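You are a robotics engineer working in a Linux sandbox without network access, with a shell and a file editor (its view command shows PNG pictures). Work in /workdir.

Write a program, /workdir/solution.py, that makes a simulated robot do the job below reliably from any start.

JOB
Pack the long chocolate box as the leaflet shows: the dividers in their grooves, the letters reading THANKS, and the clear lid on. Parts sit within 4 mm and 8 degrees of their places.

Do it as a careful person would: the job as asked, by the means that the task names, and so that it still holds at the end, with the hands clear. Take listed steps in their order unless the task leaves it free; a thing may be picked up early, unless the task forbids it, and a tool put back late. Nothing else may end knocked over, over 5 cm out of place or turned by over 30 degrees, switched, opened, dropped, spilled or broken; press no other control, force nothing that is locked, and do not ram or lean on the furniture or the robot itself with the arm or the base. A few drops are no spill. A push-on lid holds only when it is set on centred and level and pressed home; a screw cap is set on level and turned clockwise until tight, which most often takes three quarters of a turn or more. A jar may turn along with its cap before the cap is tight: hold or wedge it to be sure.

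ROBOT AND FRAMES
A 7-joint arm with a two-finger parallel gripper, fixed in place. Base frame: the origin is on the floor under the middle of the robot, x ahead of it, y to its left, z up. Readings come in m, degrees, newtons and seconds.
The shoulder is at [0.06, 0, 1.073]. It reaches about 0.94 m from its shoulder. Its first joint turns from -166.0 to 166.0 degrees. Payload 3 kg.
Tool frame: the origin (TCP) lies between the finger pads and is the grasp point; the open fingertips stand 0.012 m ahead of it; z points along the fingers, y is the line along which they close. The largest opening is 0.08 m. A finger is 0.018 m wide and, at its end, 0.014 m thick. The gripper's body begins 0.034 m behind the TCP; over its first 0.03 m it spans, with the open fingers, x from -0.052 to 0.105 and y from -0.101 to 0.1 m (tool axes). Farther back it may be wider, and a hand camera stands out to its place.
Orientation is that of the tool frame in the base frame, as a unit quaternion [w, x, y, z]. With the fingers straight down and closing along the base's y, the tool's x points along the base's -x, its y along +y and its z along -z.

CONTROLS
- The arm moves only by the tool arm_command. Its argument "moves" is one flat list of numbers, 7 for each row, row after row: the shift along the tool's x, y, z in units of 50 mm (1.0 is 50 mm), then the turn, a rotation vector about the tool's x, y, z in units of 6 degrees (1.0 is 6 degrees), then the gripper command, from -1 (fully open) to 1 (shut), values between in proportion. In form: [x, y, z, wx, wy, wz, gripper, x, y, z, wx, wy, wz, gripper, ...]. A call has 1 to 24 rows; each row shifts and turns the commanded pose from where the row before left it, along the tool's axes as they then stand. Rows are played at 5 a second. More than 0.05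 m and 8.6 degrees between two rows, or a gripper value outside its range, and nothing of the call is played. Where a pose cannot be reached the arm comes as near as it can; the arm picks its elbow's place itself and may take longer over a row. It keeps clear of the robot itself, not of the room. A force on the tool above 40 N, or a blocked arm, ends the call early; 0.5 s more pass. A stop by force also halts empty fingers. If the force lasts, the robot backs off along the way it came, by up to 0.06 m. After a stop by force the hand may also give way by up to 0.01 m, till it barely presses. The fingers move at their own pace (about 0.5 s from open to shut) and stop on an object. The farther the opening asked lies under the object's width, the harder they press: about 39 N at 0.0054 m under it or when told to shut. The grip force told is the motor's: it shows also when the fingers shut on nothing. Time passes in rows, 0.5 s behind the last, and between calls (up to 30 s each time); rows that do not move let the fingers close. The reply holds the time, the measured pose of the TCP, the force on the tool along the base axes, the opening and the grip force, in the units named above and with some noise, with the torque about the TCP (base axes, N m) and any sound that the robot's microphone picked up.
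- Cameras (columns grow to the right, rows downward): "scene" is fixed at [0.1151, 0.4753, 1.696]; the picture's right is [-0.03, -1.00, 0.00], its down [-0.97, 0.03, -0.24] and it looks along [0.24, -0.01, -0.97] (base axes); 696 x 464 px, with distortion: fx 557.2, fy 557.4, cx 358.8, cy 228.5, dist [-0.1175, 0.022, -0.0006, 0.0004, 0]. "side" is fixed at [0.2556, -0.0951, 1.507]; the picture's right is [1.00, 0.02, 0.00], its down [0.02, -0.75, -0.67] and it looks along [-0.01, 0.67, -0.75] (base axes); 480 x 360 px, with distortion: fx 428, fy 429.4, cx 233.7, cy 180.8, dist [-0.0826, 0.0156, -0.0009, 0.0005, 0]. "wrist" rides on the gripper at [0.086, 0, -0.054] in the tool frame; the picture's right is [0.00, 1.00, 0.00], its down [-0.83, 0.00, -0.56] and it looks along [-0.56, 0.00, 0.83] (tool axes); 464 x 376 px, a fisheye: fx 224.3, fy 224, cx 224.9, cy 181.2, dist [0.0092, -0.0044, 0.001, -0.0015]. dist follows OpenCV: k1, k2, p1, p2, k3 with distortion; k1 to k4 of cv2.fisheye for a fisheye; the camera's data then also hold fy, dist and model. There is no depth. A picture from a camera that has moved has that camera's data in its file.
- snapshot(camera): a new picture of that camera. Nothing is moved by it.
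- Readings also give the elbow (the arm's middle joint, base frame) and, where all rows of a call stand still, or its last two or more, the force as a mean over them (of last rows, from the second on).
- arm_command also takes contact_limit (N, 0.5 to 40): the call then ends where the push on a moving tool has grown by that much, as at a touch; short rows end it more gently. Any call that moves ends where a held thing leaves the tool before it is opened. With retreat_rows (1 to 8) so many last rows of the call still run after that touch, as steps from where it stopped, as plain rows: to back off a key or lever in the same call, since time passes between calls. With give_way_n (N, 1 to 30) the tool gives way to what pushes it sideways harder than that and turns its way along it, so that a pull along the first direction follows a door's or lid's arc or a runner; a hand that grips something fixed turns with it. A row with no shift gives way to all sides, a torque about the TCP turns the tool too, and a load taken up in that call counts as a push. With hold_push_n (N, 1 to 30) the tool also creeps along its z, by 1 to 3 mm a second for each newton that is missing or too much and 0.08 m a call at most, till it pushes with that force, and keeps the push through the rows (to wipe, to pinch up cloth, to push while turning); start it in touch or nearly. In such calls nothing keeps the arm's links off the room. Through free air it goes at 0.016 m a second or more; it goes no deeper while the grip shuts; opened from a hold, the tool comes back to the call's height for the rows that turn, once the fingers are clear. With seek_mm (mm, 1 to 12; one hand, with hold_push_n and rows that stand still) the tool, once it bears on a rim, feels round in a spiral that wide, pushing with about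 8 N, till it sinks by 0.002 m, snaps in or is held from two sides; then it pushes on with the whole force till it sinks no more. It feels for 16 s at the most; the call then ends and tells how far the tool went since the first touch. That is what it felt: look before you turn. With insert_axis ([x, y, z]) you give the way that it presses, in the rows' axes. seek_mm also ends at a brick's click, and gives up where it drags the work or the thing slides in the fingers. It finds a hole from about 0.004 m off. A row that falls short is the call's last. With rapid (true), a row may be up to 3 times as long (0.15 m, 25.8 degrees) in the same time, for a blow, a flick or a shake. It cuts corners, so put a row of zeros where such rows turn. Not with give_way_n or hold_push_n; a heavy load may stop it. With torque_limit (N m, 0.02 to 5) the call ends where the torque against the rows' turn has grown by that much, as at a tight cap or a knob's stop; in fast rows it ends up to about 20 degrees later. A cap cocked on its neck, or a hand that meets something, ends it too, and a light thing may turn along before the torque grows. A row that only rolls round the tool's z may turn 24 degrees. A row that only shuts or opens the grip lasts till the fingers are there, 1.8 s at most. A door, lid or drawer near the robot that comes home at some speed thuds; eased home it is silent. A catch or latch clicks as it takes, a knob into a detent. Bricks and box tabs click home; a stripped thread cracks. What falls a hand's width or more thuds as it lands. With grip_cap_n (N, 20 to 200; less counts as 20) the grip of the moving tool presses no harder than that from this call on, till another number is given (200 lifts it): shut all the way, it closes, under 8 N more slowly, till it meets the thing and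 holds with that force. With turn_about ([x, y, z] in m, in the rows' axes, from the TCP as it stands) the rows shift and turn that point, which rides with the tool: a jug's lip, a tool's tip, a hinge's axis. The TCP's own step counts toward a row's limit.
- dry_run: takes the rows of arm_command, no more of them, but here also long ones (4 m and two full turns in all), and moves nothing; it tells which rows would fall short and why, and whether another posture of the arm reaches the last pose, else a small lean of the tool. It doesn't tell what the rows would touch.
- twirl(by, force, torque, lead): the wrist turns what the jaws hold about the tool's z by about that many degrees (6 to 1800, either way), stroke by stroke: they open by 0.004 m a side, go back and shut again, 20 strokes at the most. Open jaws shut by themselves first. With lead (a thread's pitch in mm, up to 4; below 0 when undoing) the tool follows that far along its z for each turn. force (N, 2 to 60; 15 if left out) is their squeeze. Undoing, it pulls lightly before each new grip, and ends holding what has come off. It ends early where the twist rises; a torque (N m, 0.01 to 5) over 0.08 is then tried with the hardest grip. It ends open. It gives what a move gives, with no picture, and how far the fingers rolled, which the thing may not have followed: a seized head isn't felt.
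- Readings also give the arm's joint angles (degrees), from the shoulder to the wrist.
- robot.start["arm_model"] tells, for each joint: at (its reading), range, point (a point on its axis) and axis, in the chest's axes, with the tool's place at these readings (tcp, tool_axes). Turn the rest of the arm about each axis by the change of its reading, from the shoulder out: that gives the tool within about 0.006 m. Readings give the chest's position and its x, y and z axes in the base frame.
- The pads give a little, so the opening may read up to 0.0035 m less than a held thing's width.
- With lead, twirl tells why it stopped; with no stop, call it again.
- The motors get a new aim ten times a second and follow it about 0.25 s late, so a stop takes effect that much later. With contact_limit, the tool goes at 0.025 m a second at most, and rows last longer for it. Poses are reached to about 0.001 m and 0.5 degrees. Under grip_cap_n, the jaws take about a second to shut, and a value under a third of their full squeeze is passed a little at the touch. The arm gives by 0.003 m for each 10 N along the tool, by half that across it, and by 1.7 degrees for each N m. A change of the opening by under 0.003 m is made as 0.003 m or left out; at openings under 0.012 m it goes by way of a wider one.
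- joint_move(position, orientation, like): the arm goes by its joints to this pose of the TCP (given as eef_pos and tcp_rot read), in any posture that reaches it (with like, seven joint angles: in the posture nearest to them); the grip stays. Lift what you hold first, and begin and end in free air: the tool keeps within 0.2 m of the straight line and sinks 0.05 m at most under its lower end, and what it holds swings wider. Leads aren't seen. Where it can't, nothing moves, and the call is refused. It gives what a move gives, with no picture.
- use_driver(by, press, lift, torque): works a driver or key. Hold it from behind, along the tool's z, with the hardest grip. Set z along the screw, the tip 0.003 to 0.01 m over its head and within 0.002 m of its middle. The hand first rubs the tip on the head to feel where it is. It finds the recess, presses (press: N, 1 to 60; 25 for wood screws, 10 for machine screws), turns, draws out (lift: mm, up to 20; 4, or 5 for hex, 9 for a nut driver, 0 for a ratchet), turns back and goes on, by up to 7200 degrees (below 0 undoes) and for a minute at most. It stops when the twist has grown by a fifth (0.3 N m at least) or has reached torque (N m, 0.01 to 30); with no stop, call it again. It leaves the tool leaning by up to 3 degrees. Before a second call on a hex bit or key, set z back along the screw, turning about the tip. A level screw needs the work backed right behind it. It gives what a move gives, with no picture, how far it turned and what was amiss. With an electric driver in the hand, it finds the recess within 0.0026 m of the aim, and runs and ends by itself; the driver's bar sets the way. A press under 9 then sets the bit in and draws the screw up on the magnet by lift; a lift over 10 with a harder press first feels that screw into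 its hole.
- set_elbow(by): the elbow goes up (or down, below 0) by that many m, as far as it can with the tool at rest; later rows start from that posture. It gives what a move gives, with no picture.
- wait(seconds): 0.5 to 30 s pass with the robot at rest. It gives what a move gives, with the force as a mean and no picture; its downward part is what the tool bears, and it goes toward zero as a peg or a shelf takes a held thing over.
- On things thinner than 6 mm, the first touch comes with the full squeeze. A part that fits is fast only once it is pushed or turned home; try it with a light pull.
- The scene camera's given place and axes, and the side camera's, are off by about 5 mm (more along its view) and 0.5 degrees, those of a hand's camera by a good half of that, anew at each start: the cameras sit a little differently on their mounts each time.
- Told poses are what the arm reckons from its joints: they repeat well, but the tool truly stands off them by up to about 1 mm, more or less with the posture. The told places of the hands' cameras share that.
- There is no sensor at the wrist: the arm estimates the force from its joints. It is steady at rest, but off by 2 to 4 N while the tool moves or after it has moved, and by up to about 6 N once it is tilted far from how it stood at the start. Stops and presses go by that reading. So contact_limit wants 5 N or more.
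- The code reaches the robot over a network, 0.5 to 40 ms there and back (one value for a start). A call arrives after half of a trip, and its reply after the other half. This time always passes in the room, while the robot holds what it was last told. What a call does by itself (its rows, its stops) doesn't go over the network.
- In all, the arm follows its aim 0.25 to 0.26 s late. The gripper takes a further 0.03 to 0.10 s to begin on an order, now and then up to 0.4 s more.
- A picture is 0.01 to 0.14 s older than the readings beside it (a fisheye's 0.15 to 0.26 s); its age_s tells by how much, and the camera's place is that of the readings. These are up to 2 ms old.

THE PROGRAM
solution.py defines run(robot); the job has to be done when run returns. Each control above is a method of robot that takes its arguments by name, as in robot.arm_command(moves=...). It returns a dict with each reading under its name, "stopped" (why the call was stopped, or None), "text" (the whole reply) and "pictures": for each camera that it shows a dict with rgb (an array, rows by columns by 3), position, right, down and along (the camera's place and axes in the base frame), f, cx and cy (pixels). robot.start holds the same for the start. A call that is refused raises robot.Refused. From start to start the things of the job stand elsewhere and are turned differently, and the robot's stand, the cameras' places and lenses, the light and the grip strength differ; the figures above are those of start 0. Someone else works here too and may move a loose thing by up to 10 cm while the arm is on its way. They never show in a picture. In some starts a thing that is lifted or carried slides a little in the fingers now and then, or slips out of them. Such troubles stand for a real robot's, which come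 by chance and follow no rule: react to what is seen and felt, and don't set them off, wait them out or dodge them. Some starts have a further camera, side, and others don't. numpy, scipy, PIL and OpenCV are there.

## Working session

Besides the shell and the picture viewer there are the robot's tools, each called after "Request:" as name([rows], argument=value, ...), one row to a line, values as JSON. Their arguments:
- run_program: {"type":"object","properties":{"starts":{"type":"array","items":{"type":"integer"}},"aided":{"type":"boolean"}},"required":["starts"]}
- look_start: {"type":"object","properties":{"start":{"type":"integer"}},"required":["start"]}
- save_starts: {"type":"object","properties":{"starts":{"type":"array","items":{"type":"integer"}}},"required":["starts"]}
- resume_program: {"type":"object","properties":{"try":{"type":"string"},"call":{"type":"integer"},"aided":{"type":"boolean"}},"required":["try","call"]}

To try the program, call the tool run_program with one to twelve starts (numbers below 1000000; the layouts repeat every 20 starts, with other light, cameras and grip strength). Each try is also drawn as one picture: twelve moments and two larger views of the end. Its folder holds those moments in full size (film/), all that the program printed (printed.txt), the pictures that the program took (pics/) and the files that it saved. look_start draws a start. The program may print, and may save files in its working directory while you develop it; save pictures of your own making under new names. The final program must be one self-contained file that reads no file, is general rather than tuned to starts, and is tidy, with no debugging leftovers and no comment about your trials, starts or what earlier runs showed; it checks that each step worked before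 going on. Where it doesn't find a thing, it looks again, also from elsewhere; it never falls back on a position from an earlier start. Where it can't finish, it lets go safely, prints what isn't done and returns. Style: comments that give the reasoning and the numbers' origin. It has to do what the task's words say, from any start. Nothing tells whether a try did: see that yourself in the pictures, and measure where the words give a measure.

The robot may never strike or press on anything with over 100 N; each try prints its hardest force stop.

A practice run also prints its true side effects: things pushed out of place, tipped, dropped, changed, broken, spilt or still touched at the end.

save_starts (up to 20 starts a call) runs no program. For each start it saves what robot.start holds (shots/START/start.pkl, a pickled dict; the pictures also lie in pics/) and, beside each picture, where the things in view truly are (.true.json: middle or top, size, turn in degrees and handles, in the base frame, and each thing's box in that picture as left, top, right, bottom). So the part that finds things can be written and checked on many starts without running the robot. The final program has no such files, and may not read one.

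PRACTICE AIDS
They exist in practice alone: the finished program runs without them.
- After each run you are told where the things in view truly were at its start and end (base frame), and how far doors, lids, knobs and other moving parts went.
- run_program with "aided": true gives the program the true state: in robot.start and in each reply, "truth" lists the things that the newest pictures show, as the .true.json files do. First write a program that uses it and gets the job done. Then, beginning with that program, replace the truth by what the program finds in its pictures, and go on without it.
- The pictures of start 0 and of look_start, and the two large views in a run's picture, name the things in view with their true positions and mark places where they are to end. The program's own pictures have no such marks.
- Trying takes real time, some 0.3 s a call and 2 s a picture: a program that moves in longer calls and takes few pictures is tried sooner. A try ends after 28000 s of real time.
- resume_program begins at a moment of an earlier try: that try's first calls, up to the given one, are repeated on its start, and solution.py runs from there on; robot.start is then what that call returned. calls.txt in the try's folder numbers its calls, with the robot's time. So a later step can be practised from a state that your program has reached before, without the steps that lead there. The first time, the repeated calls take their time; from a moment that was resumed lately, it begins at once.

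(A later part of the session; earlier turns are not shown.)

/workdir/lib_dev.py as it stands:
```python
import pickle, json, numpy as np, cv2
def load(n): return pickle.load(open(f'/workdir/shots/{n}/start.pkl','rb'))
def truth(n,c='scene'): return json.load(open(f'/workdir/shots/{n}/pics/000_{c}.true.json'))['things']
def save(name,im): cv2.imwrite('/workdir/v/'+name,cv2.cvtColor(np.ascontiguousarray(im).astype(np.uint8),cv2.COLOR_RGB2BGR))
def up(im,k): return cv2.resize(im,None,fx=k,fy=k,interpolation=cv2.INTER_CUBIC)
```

View /workdir/v/a.png

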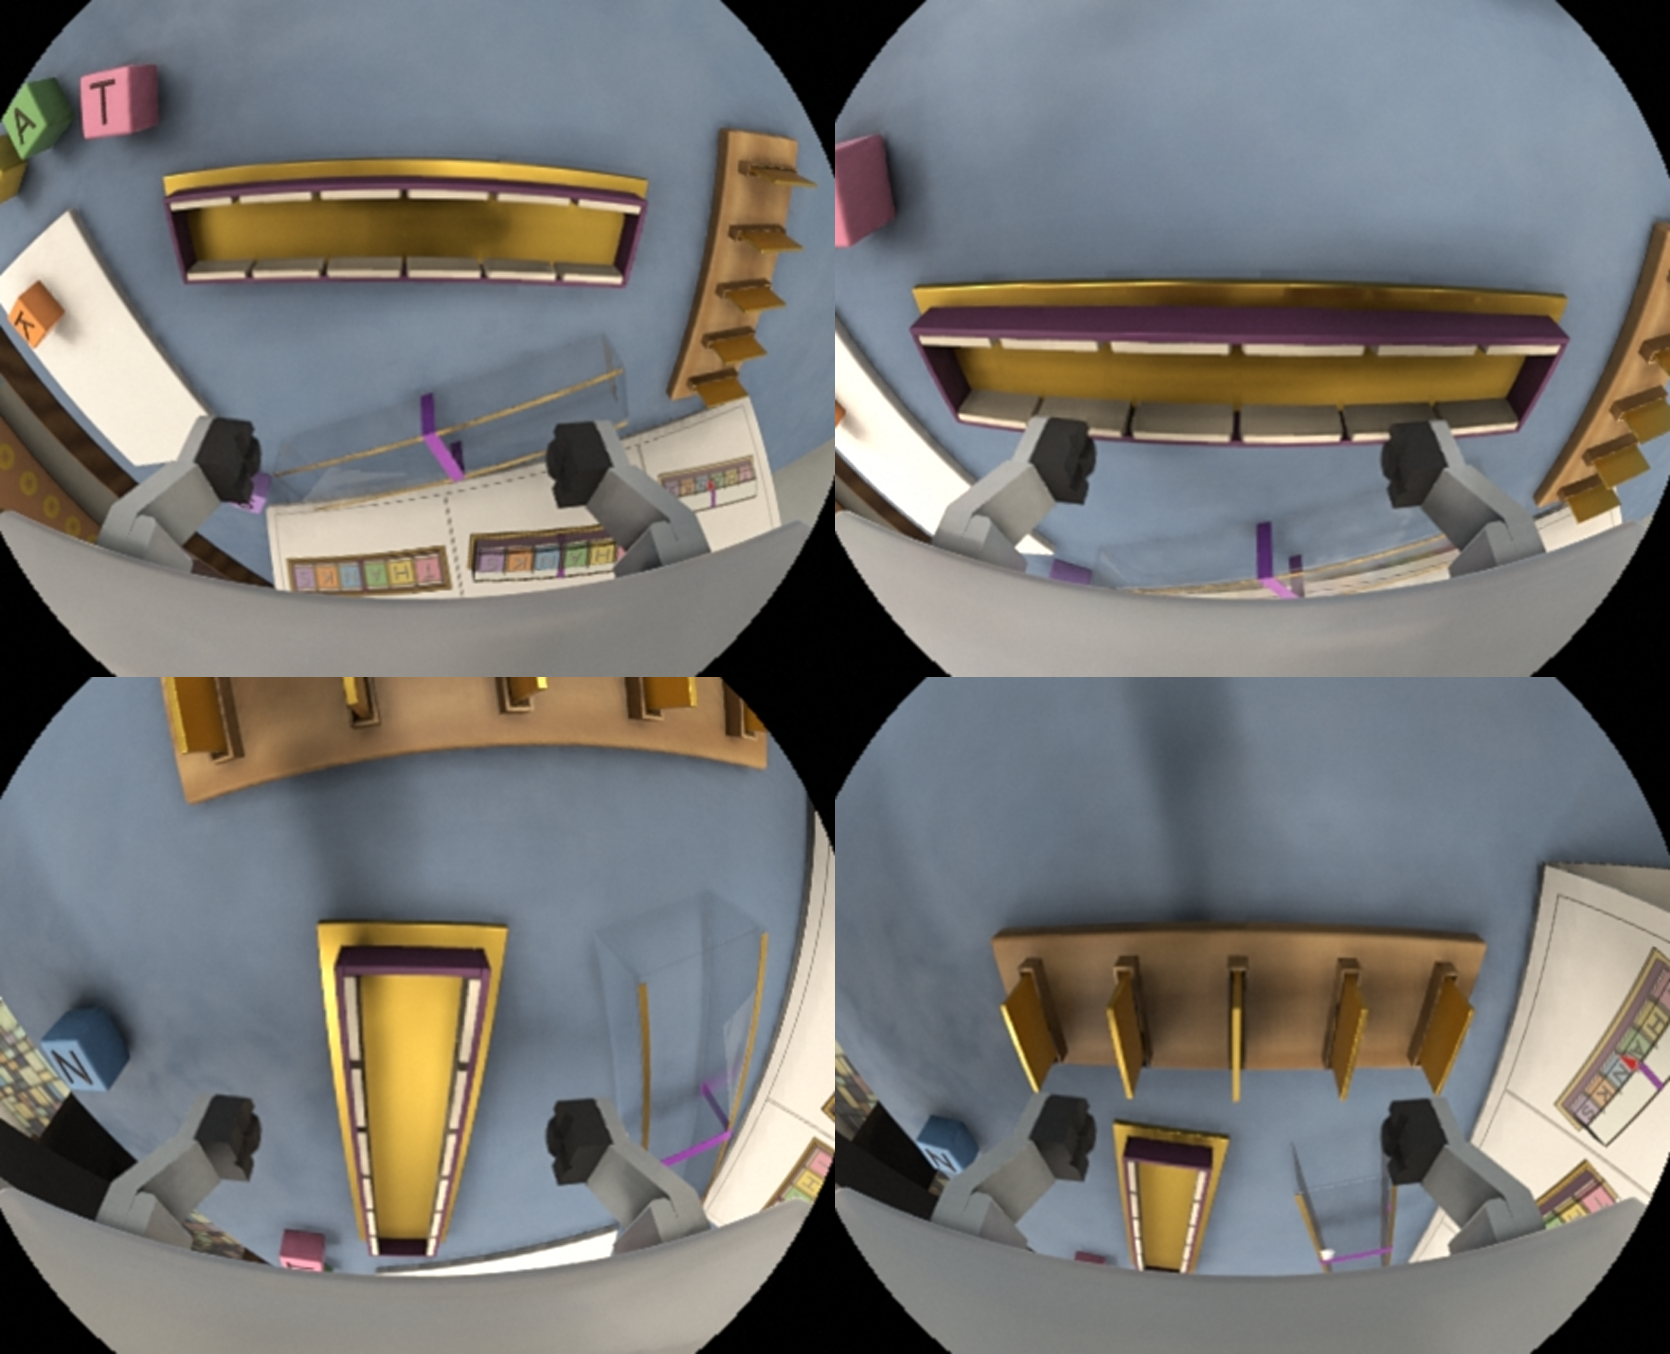

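View /workdir/v/b.png

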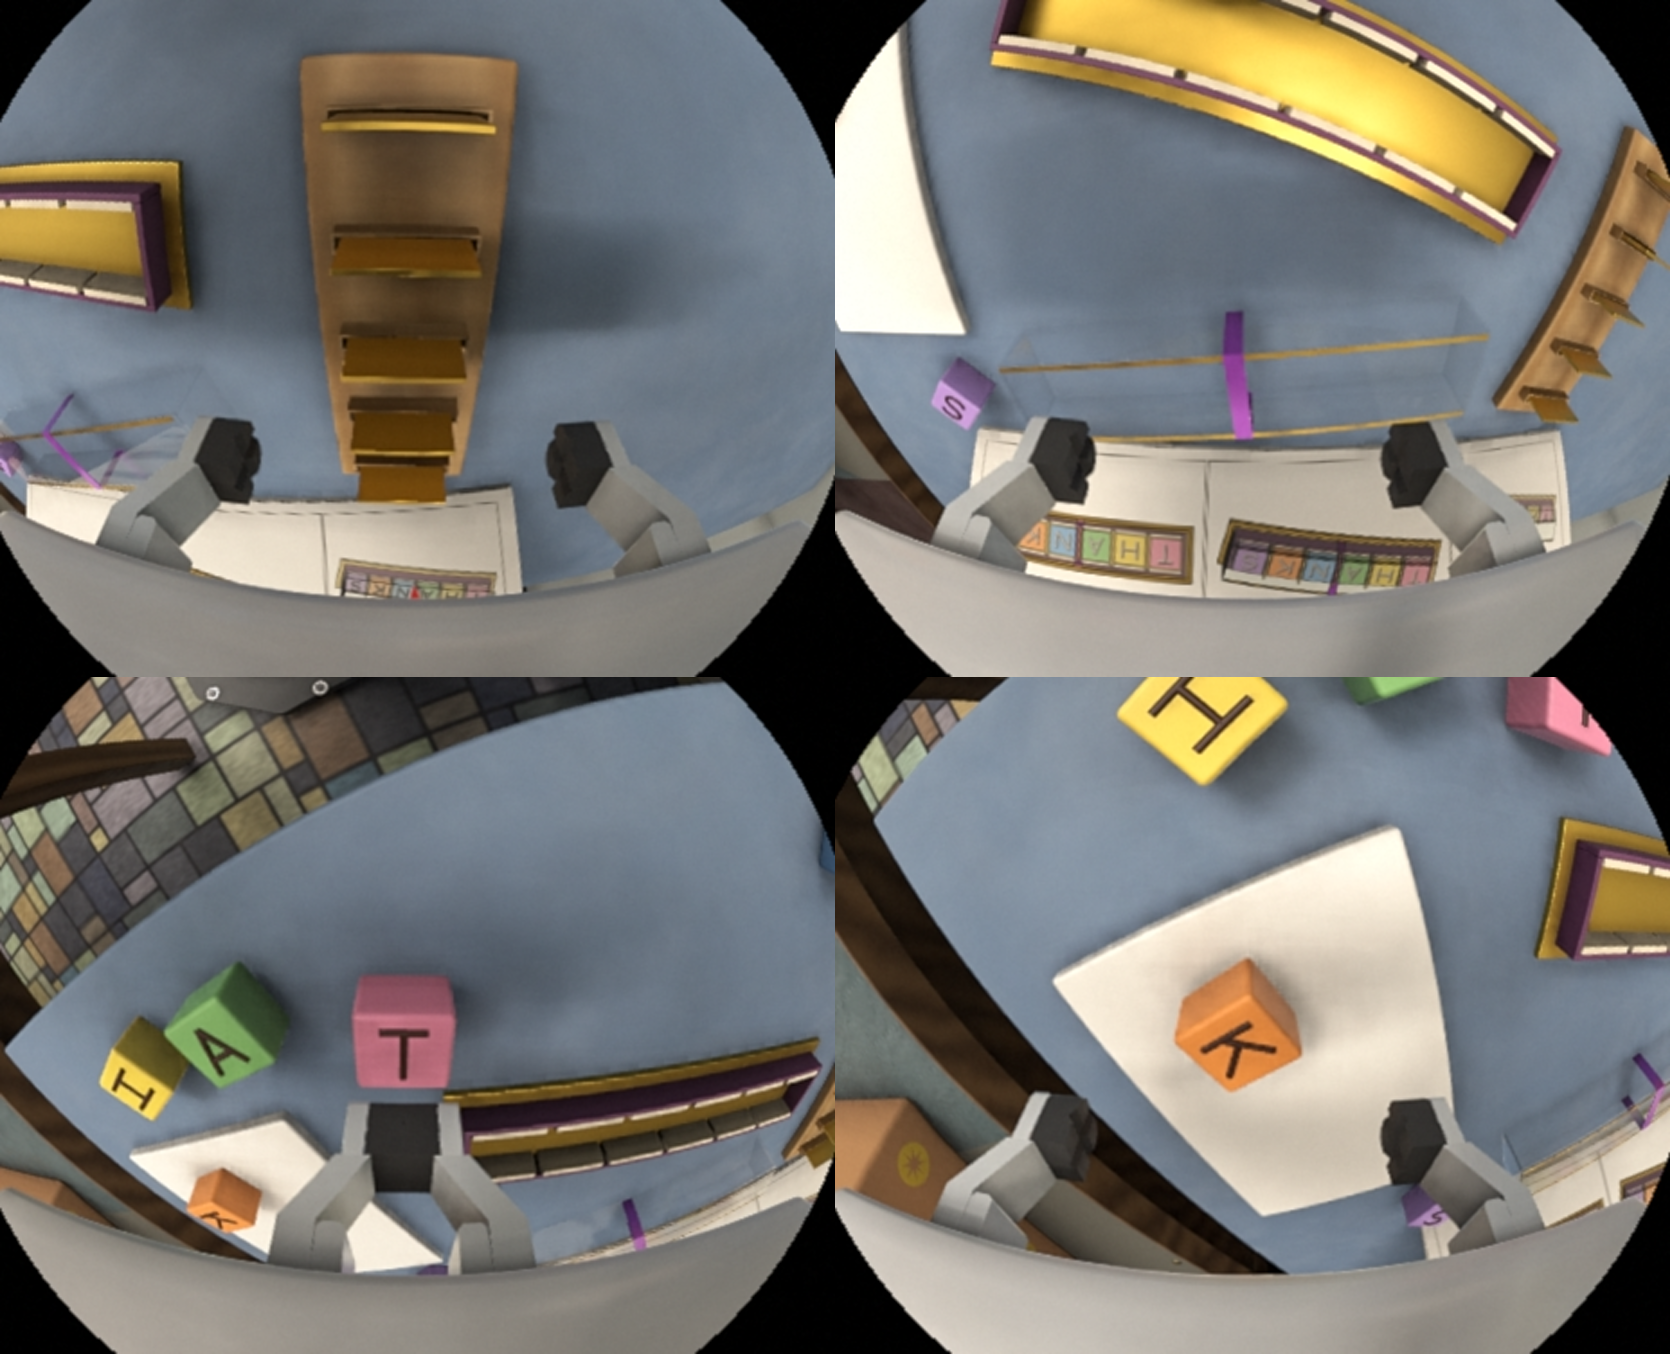

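```bash
cd /workdir; cat >> lib_dev.py <<'E'
from scipy.spatial.transform import Rotation as Rot
def Rq(q): return Rot.from_quat([q[1],q[2],q[3],q[0]]).as_matrix()
def grid(ims,n):
    ims=list(ims)
    while len(ims)%n: ims.append(np.zeros_like(ims[0]))
    return np.vstack([np.hstack(ims[i:i+n]) for i in range(0,len(ims),n)])
E
python3 -c "
from lib_dev import *
ims=[]
for i in range(20):
    s=load(i); w=s['pictures']['wrist']; R=np.array(s['arm_model']['tool_axes']).T
    R=Rq(s['tcp_rot'])
    print(i,(R.T@(w['position']-s['eef_pos'])*1000).round(1),(R.T@w['right']).round(4),(R.T@w['along']).round(4),w['f'],w['fy'],w['cx'],w['cy'],w['dist'],w['age_s'])
    im=w['rgb'][215:345,50:400].copy(); ims.append(up(im,1.2))
save('a.png',grid(ims,4))
"; tail -n +50 runs/003_start0/printed.txt | cut -c1-200
```

```text
0 [ 85.7  -0.4 -52.9] [-0.0016  1.      0.0011] [-0.5625 -0.0018  0.8268] 224.3 224.0 224.9 181.2 [ 0.0092 -0.0044  0.001  -0.0015] 0.21
1 [ 85.3  -0.6 -53. ] [1.e-04 1.e+00 5.e-04] [-5.623e-01 -4.000e-04  8.269e-01] 224.3 224.0 224.9 181.2 [ 0.0092 -0.0044  0.001  -0.0015] 0.165
2 [ 85.3  -0.6 -52.9] [-9.e-04  1.e+00  5.e-04] [-0.5629 -0.0009  0.8266] 224.3 224.0 224.9 181.2 [ 0.0092 -0.0044  0.001  -0.0015] 0.176
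3 [ 85.5  -0.5 -52.8] [-4.e-04  1.e+00  3.e-04] [-5.630e-01 -4.000e-04  8.265e-01] 224.3 224.0 224.9 181.2 [ 0.0092 -0.0044  0.001  -0.0015] 0.215
4 [ 85.7  -0.4 -52.9] [7.e-04 1.e+00 8.e-04] [-5.630e-01 -3.000e-04  8.265e-01] 224.3 224.0 224.9 181.2 [ 0.0092 -0.0044  0.001  -0.0015] 0.153
5 [ 85.6  -0.7 -52.9] [3.e-04 1.e+00 6.e-04] [-5.622e-01 -3.000e-04  8.270e-01] 224.3 224.0 224.9 181.2 [ 0.0092 -0.0044  0.001  -0.0015] 0.26
6 [ 85.6  -0.2 -53. ] [7.0e-04 1.0e+00 1.7e-03] [-0.5618 -0.0009  0.8273] 224.3 224.0 224.9 181.2 [ 0.0092 -0.0044  0.001  -0.0015] 0.189
7 [ 85.8  -0.5 -53. ] [ 1.e-04  1.e+00 -6.e-04] [-5.620e-01  6.000e-04  8.271e-01] 224.3 224.0 224.9 181.2 [ 0.0092 -0.0044  0.001  -0.0015] 0.221
8 [ 85.6  -0.5 -52.9] [ 7.e-04  1.e+00 -9.e-04] [-0.564   0.0012  0.8258] 224.3 224.0 224.9 181.2 [ 0.0092 -0.0044  0.001  -0.0015] 0.181
9 [ 85.4  -0.3 -52.9] [ 7.e-04  1.e+00 -9.e-04] [-0.5617  0.0011  0.8273] 224.3 224.0 224.9 181.2 [ 0.0092 -0.0044  0.001  -0.0015] 0.218
10 [ 85.8  -0.5 -53.2] [ 3.e-04  1.e+00 -4.e-04] [-5.636e-01  5.000e-04  8.260e-01] 224.3 224.0 224.9 181.2 [ 0.0092 -0.0044  0.001  -0.0015] 0.182
11 [ 85.5  -0.3 -52.9] [0.0033 1.     0.0014] [-5.626e-01  8.000e-04  8.267e-01] 224.3 224.0 224.9 181.2 [ 0.0092 -0.0044  0.001  -0.0015] 0.243
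12 [ 86.   -0.3 -52.9] [6.e-04 1.e+00 1.e-03] [-5.629e-01 -5.000e-04  8.265e-01] 224.3 224.0 224.9 181.2 [ 0.0092 -0.0044  0.001  -0.0015] 0.217
13 [ 85.5  -0.5 -53.1] [0.001  1.     0.0021] [-0.5632 -0.0012  0.8264] 224.3 224.0 224.9 181.2 [ 0.0092 -0.0044  0.001  -0.0015] 0.179
14 [ 85.7  -0.3 -52.8] [8.e-04 1.e+00 3.e-04] [-5.630e-01  2.000e-04  8.265e-01] 224.3 224.0 224.9 181.2 [ 0.0092 -0.0044  0.001  -0.0015] 0.22
15 [ 85.6  -0.5 -52.9] [7.e-04 1.e+00 7.e-04] [-5.609e-01 -3.000e-04  8.278e-01] 224.3 224.0 224.9 181.2 [ 0.0092 -0.0044  0.001  -0.0015] 0.24
16 [ 85.5  -0.2 -53.2] [-8.e-04  1.e+00  1.e-03] [-0.5623 -0.0013  0.827 ] 224.3 224.0 224.9 181.2 [ 0.0092 -0.0044  0.001  -0.0015] 0.201
17 [ 85.5  -0.3 -53. ] [-5.e-04  1.e+00 -5.e-04] [-5.616e-01  2.000e-04  8.275e-01] 224.3 224.0 224.9 181.2 [ 0.0092 -0.0044  0.001  -0.0015] 0.212
18 [ 85.8  -0.3 -52.8] [-8.e-04  1.e+00 -1.e-03] [-5.620e-01  4.000e-04  8.272e-01] 224.3 224.0 224.9 181.2 [ 0.0092 -0.0044  0.001  -0.0015] 0.242
19 [ 85.9  -0.6 -52.7] [8.0e-04 1.0e+00 1.2e-03] [-5.621e-01 -5.000e-04  8.271e-01] 224.3 224.0 224.9 181.2 [ 0.0092 -0.0044  0.001  -0.0015] 0.19
go [0.2572 0.7078 0.79  ] [0.2568, 0.7079, 0.79] [-0.33 -0.1   0.28] [81.0, 54.9, -8.6, 76.8, 9.2, 49.2, 34.6] None [] 30.2 3.4
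go [0.2572 0.7078 0.79  ] [0.2578, 0.7079, 0.7903] [0.18 0.18 0.17] [80.8, 54.6, -8.6, 77.4, 9.4, 48.4, 34.4] None [] 31.0 1.17
snap 12 ['stopped', 'text', 'taken', 'truth', 'pictures'] 0.52
go [0.4047 0.5697 0.92  ] [0.4031, 0.5702, 0.9198] [ 0.11  0.04 -0.44] [69.1, 30.2, -11.5, 99.6, 7.5, 51.0, 9.8] None [] 33.5 2.12
go [0.4047 0.5697 0.92  ] [0.4055, 0.5695, 0.92] [0.   0.   0.13] [68.8, 30.3, -11.5, 99.4, 7.5, 51.0, 9.1] None [] 35.0 1.59
snap 13 ['stopped', 'text', 'taken', 'truth', 'pictures'] 0.58
go [0.4047 0.5697 0.82  ] [0.4055, 0.5685, 0.8205] [-0.02 -0.26  0.03] [68.4, 40.1, -10.6, 99.5, 10.4, 41.6, 7.3] None [] 36.3 1.22
go [0.4047 0.5697 0.82  ] [0.4041, 0.5694, 0.8193] [-0.06 -0.15  0.03] [68.5, 40.3, -10.6, 99.4, 10.4, 41.5, 7.4] None [] 37.1 1.16
snap 14 ['stopped', 'text', 'taken', 'truth', 'pictures'] 0.59
go [0.4047 0.5697 0.87  ] [0.4042, 0.5695, 0.87] [-0.13  0.32  0.03] [69.0, 34.7, -11.3, 100.5, 8.8, 45.3, 8.4] None [] 38.1 1.18
go [0.4047 0.5697 0.87  ] [0.4058, 0.5708, 0.8702] [ 0.26 -0.02  0.03] [68.5, 35.0, -11.0, 99.8, 9.2, 46.0, 8.0] None [] 38.8 0.99
snap 15 ['stopped', 'text', 'taken', 'truth', 'pictures'] 0.58
go [0.316 0.373 0.87 ] [0.3152, 0.372, 0.8704] [-0.21 -0.15  0.15] [73.8, 5.9, -17.7, 146.8, 3.5, 27.9, 33.0] None [] 40.6 1.47
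go [0.316 0.373 0.87 ] [0.3164, 0.3737, 0.8705] [-0.34 -0.06  0.15] [73.7, 6.1, -17.6, 146.4, 3.5, 28.0, 33.0] None [] 41.3 1.02
snap 16 ['stopped', 'text', 'taken', 'truth', 'pictures'] 0.72
go [0.316 0.373 0.78 ] [0.3157, 0.3733, 0.7797] [ 0.21  0.15 -0.42] [70.8, 21.7, -12.0, 144.4, 17.8, 14.8, 22.9] None [] 42.5 1.7
go [0.316 0.373 0.78 ] [0.3156, 0.3732, 0.7798] [0.21 0.15 0.04] [70.7, 21.6, -11.9, 144.5, 17.6, 14.7, 22.5] None [] 43.3 0.95
snap 17 ['stopped', 'text', 'taken', 'truth', 'pictures'] 0.62
go [0.3156 0.3732 0.7798] [0.3165, 0.3732, 0.7795] [ 0.02 -0.11 -0.  ] [70.6, 21.7, -11.9, 144.4, 17.6, 14.8, 22.4] None [] 44.4 1.42
go [0.3165 0.3732 0.7795] [0.3165, 0.3732, 0.7795] [0. 0. 0.] [70.6, 21.7, -11.9, 144.4, 17.6, 14.8, 22.4] None [] 45.2 1.03
snap 18 ['stopped', 'text', 'taken', 'truth', 'pictures'] 0.58
go [0.336 0.316 0.78 ] [0.3359, 0.3157, 0.7807] [-0.13  0.09  0.15] [64.6, 18.6, -11.9, 150.4, 17.8, 12.0, 15.7] None [] 46.2 1.0
go [0.336 0.316 0.78 ] [0.3359, 0.3157, 0.7807] [-0.25  0.07  0.04] [64.9, 18.6, -12.2, 150.3, 17.6, 12.1, 16.0] None [] 46.9 0.64
snap 19 ['stopped', 'text', 'taken', 'truth', 'pictures'] 0.82
go [0.463 0.32  0.79 ] [0.4636, 0.3203, 0.7889] [ 0.42 -0.39  0.28] [54.8, 26.4, -14.3, 132.5, 17.8, 23.0, 5.2] None [] 48.1 1.16
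go [0.463 0.32  0.79 ] [0.4631, 0.3202, 0.7894] [-0.13  0.09 -0.3 ] [55.9, 26.4, -15.2, 132.8, 17.1, 22.5, 6.7] None [] 48.9 1.05
snap 20 ['stopped', 'text', 'taken', 'truth', 'pictures'] 0.56
go [0.463 0.32  0.87 ] [0.4621, 0.319, 0.8702] [-0.27  0.19 -0.3 ] [59.7, 14.4, -20.5, 134.9, 8.9, 31.9, 12.6] None [] 49.9 1.29
go [0.463 0.32  0.87 ] [0.4638, 0.3206, 0.8702] [ 0.38 -0.17  0.15] [58.9, 14.7, -19.8, 134.3, 10.1, 32.3, 11.0] None [] 50.7 0.96
snap 21 ['stopped', 'text', 'taken', 'truth', 'pictures'] 0.53
{'stopped': None, 'text': 'would fall short: row 1 (row 1: the arm is stretched; short by 0.425 m and 0.0 degrees; no clear posture reaches the last pose from here)', 'would fall short': 'row 1 (row 1
```

View /workdir/v/a.png

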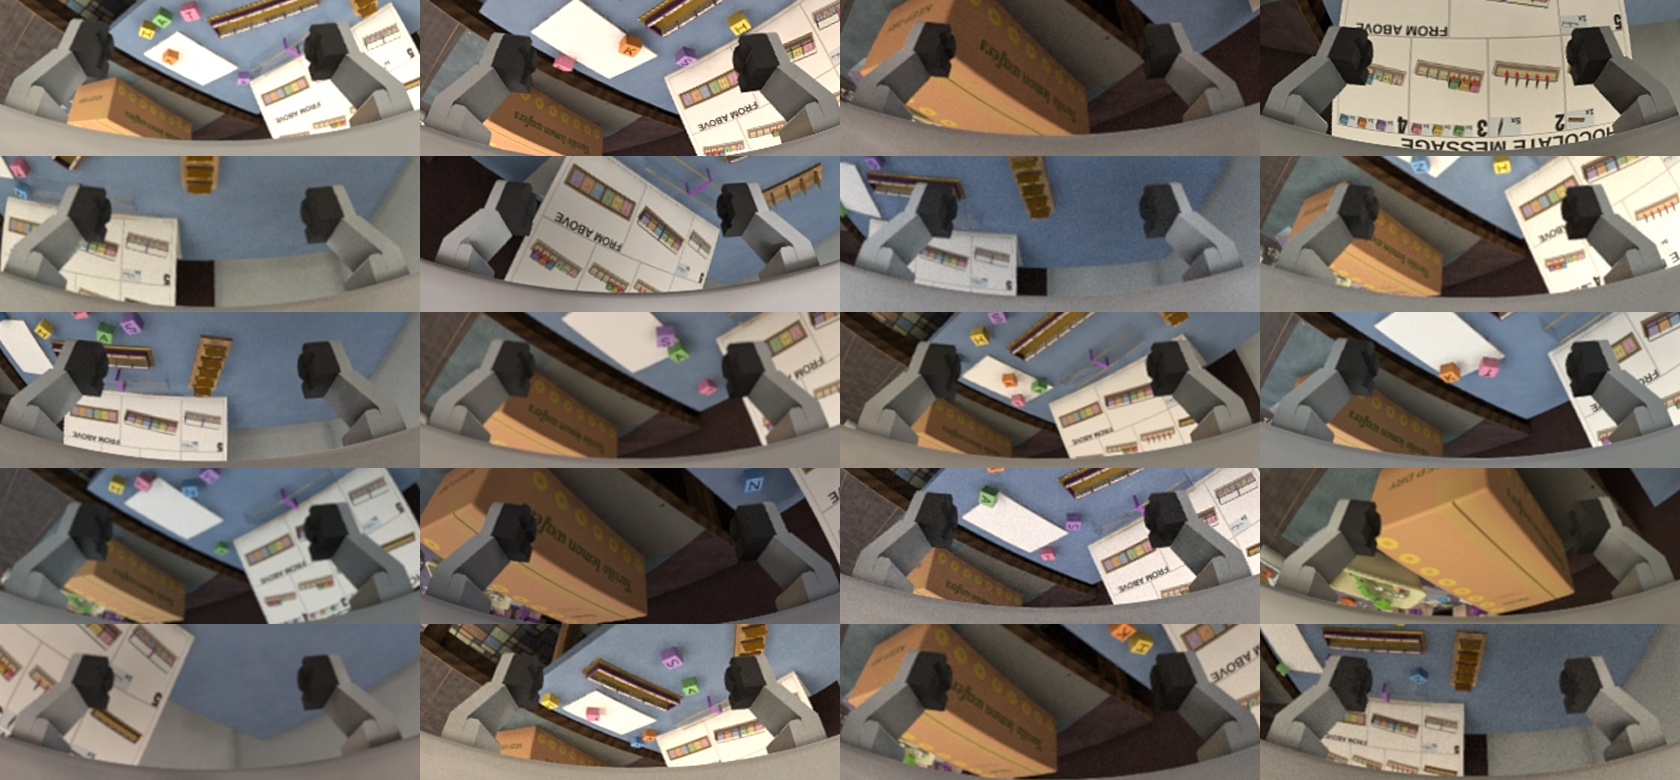

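```bash
cd /workdir; python3 -c "
from lib_dev import *
L=pickle.load(open('runs/003_start0/tour.pkl','rb'))
ims=[l['pictures']['wrist']['rgb'] for l in L]
g=lambda a:(255*(a/255.)**.75)
save('a.png',grid([up(g(ims[4][145:260,120:300]),4.6),up(g(ims[8][125:240,140:320]),4.6),up(g(ims[11][130:245,140:320]),4.6),up(g(ims[12][45:160,140:320]),4.6),up(g(ims[18][150:265,140:320]),4.6),up(g(ims[18][225:340,140:320]),4.6)],2))
"
```

```text
(no output)
```

View /workdir/v/a.png

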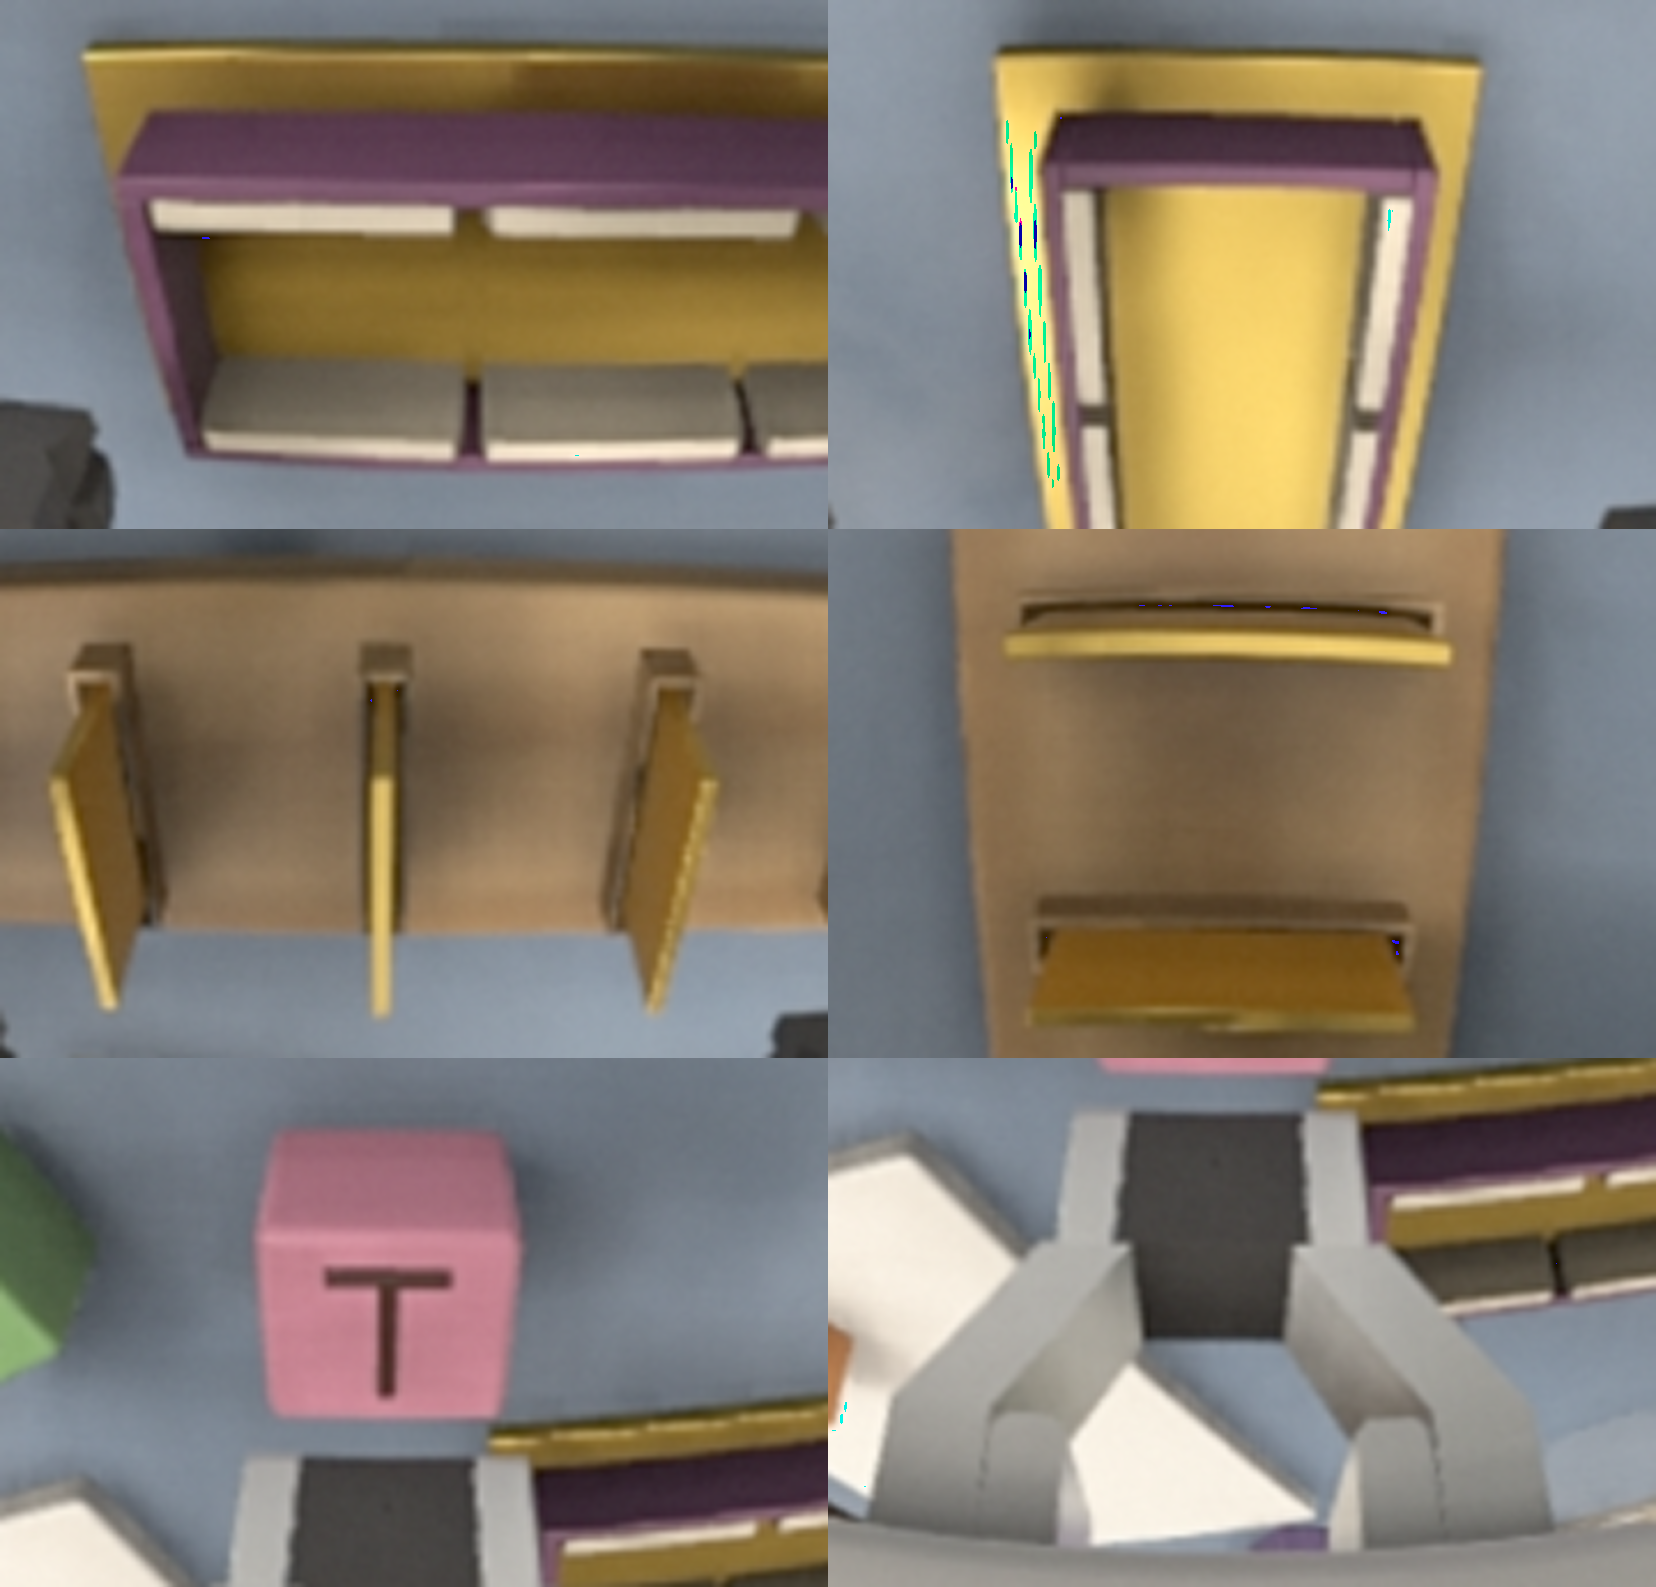

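```bash
cd /workdir; cat > meas.py <<'E'
# development only: free-dimension edge fitting
from lib_dev import *
from scipy.optimize import least_squares
from scipy.ndimage import map_coordinates
CAM_T=np.array([.0856,-.0004,-.0529]); 
_a=np.array([-.5625,.0001,.8268]);_a/=np.linalg.norm(_a);_r=np.array([.0003,1,.0005]);_r-=_a*(_r@_a);_r/=np.linalg.norm(_r)
CAM_R=np.column_stack([_r,np.cross(_a,_r),_a])
class V:
    def __init__(s,p):
        s.img=p['rgb'].astype(np.float32); s.p=p
        R=np.column_stack([p['right'],p['down'],p['along']]); u,_,v=np.linalg.svd(R); R=u@v
        s.Rt=R@CAM_R.T; s.pt=p['position']-s.Rt@CAM_T
        s.set(np.zeros(6))
    def set(s,c,o=np.zeros(6)):
        Rt=s.Rt@Rot.from_rotvec(o[3:]).as_matrix()
        s.R=Rt@Rot.from_rotvec(c[3:]).as_matrix()@CAM_R; s.pos=s.pt+o[:3]+Rt@(CAM_T+c[:3])
    def proj(s,P):
        q=(P-s.pos)@s.R; r=np.hypot(q[...,0],q[...,1])+1e-12; t=np.arctan2(r,q[...,2]); k=s.p['dist']; t2=t*t
        d=t*(1+t2*(k[0]+t2*(k[1]+t2*(k[2]+t2*k[3]))))/r
        return np.stack([s.p['f']*d*q[...,0]+s.p['cx'],s.p['fy']*d*q[...,1]+s.p['cy']],-1)
    def samp(s,px):
        sh=px.shape[:-1]; px=px.reshape(-1,2)
        return np.stack([map_coordinates(s.img[...,c],[px[:,1],px[:,0]],order=3 if 0 else 1,mode='nearest') for c in range(3)],-1).reshape(*sh,3)
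def hidden(P,eye,boxes,eps=2e-4):
    d=eye-P; h=np.zeros(len(P),bool); d=np.where(abs(d)<1e-9,1e-9,d)
    for lo,hi in boxes:
        a=(np.array(lo)+eps-P)/d; b=(np.array(hi)-eps-P)/d
        t0=np.minimum(a,b).max(1); t1=np.maximum(a,b).min(1)
        h|=(t1>np.maximum(t0,0))&(t0<1)
    return h
def search(v,P,T,D,W,rng):
    p=v.proj(P); t=v.proj(P+T*1e-4)-p; t/=np.linalg.norm(t,axis=1)[:,None]+1e-12
    n=np.stack([-t[:,1],t[:,0]],1); sg=((v.proj(P+D*1e-3)-p)*n).sum(1); n*=np.sign(sg)[:,None]
    k=np.arange(-rng-1,rng+1.01,.25)
    px=p[:,None,None]+n[:,None,None]*k[None,:,None,None]+t[:,None,None]*np.array([-.7,0,.7])[None,None,:,None]
    f=(v.samp(px).mean(2)*W[:,None]).sum(-1)
    from scipy.ndimage import gaussian_filter1d
    g=gaussian_filter1d(f,2.4,axis=1,order=1,mode='nearest')*4
    i=g[:,4:-4].argmax(1)+4; a=np.arange(len(P)); y0,y1,y2=g[a,i-1],g[a,i],g[a,i+1]
    off=k[i]+.25*np.clip((y0-y2)/(2*(y0-2*y1+y2)-1e-9),-1,1)
    ok=(i>4)&(i<len(k)-5)&(y1>5)&(abs(sg)>.25)
    q=p+n*off[:,None]
    ok&=(p[:,0]>5)&(p[:,0]<458)&(p[:,1]>4)&(p[:,1]<228)&(np.hypot(p[:,0]-225,p[:,1]-181)<225)
    return q,n,ok
def line(a,b,n):
    a=np.array(a,float);b=np.array(b,float); s=(np.arange(n)+.5)/n
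    return a+(b-a)*s[:,None],np.tile((b-a)/np.linalg.norm(b-a),(n,1))
def pack(E):
    P=[];T=[];D=[];W=[];N=[]
    for name,a,b,n,d,w in E:
        p,t=line(a,b,n); P.append(p);T.append(t);D.append(np.tile(d,(n,1)));W.append(np.tile(w,(n,1)));N+=[name]*n
    return np.vstack(P)/1e3,np.vstack(T),np.vstack(D).astype(float),np.vstack(W).astype(float),np.array(N)
def Rz(a): return Rot.from_euler('z',a).as_matrix()
def solve(views,model,dims,free,pose,cal=np.zeros(6),freecal=True,rngs=(8,5,3,2,1.5,1.5),offs=True,z=.72,quiet=False):
    dims=dict(dims); pose=np.array(pose,float); cal=cal.copy(); O=np.zeros((len(views),6))
    for it,rng in enumerate(rngs):
        fr=free if it>=2 else []
        (P,T,D,W,N),B=model(**dims); R=Rz(pose[2]); o=np.array([*pose[:2],z]); M=[]
        for v,of in zip(views,O):
            v.set(cal,of); q,n,ok=search(v,P@R.T+o,T@R.T,D@R.T,W,rng)
            ok&=~hidden(P,(v.pos-o)@R,np.array(B)/1e3)
            ok&=~hidden(P+D*8e-4,(v.pos-o)@R,np.array(B)/1e3)
            M.append((q,n,ok))
        uo=offs and it>=2
        def res(x,full=False):
            d=dict(dims); d.update(zip(fr,x[9:9+len(fr)])); P=model(**d)[0][0]@Rz(x[2]/100).T+[x[0]/1e3,x[1]/1e3,z]
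            c=x[3:9]/1e3 if freecal else cal; oo=x[9+len(fr):].reshape(-1,6)/1e3 if uo else O
            r=[]
            for v,of,(q,n,ok) in zip(views,oo,M):
                v.set(c,of); r.append(((v.proj(P[ok])-q[ok])*n[ok]).sum(1))
            if full: return r
            return np.concatenate(r+[x[3:9]/[30,30,30,30,30,30],(oo*1e3/[.6,.6,.6,1.5,1.5,1.5]).ravel()*.3])
        x=np.r_[pose[:2]*1e3,pose[2]*100,cal*1e3,[dims[k] for k in fr],(O.ravel()*1e3 if uo else [])]
        s=least_squares(res,x,loss='soft_l1',f_scale=.3,max_nfev=15); x=s.x
        pose=np.r_[x[:2]/1e3,x[2]/100]; dims.update(zip(fr,x[9:9+len(fr)]))
        if freecal: cal=x[3:9]/1e3
        if uo: O=x[9+len(fr):].reshape(-1,6)/1e3
        r=res(x,True)
    if not quiet:
        print('rms',[(len(a),round(float(np.median(abs(a))),2)) for a in r if len(a)])
        print('pose',pose[:2].round(4),np.degrees(pose[2]).round(2),'cal',(cal*1e3).round(2)); print({k:round(float(v),2) for k,v in dims.items()}); print((O*1e3).round(2))
    return pose,cal,dims,O
def draw(v,P,k=3):
    im=up(v.img.astype(np.uint8),k)
    for p in v.proj(P): cv2.circle(im,(int((p[0]+.5)*k*16-8),int((p[1]+.5)*k*16-8)),12,(255,0,0),-1,cv2.LINE_AA,4)
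    return im
LUM=[.33,.34,.33]; BLUE=[0,0,1.]; GOLD=[.4,.4,-.8]; GREEN=[0,1.,0]
def box(p,g,vi,vw,hl,vo,hw,ui,uo,ub,vb,hb,vl):
    E=[];B=[((-ub,-vb,0),(ub,vb,hb))]
    for s in(1,-1):
        for i in range(6):
            a=(i-3)*p+g/2 if i else -ui; b=(i-2)*p-g/2 if i<5 else ui
            B.append(((a,min(s*vi,s*vw),hb),(b,max(s*vi,s*vw),hl)))
            E.append(('lo',(a+2,s*vw,hl),(b-2,s*vw,hl),4,(0,-s,0),LUM))
            E.append(('li',(a+2,s*vi,hl),(b-2,s*vi,hl),4,(0,s,0),BLUE))
            if i: E.append(('g',(a,s*(vi+.7),hl),(a,s*(vw-.7),hl),2,(1,0,0),BLUE))
            if i<5: E.append(('g',(b,s*(vi+.7),hl),(b,s*(vw-.7),hl),2,(-1,0,0),BLUE))
            E.append(('lf',(a+2,s*vi,hb),(b-2,s*vi,hb),3,(0,-s,0),GOLD))
        B.append(((-uo,min(s*vw,s*vo),hb),(uo,max(s*vw,s*vo),hw))); B.append(((min(s*ui,s*uo),-vo,hb),(max(s*ui,s*uo),vo,hw)))
        E.append(('wi',(-ui+3,s*vl,hw),(ui-3,s*vl,hw),20,(0,-s,0),LUM))
        E.append(('wo',(-uo+3,s*vo,hw),(uo-3,s*vo,hw),20,(0,s,0),GREEN))
        E.append(('wf',(-uo+3,s*vo,hb),(uo-3,s*vo,hb),20,(0,s,0),GOLD))
        E.append(('eo',(s*uo,-vo+2,hw),(s*uo,vo-2,hw),8,(s,0,0),GREEN))
        E.append(('ef',(s*uo,-vo+2,hb),(s*uo,vo-2,hb),8,(s,0,0),GOLD))
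        E.append(('eif',(s*ui,-vi+2,hb),(s*ui,vi-2,hb),8,(-s,0,0),GOLD))
        E.append(('b',(-ub+2,s*vb,0),(ub-2,s*vb,0),20,(0,-s,0),GOLD))
        E.append(('b',(s*ub,-vb+2,0),(s*ub,vb-2,0),8,(-s,0,0),GOLD))
        E.append(('bt',(-ub+2,s*vb,hb),(ub-2,s*vb,hb),20,(0,-s,0),GOLD))
        E.append(('bt',(s*ub,-vb+2,hb),(s*ub,vb-2,hb),8,(-s,0,0),GOLD))
    return pack(E),B
E
cat > m1.py <<'E'
from meas import *
L=pickle.load(open('runs/003_start0/tour.pkl','rb'))
vs=[V(l['pictures']['wrist']) for l in L]
d=dict(p=35.5,g=3.4,vi=16.3,vw=19.3,hl=17,vo=21.5,hw=18,ui=105,uo=107.5,ub=115.5,vb=29.5,hb=3,vl=19.3)
P=box(**d)[0][0]@Rz(np.radians(-64)).T+[.326,.519,.72]
save('a.png',grid([draw(vs[i],P,2)[:560] for i in (1,3,7,8)],2))
E
python3 m1.py
```

```text
(no output)
```

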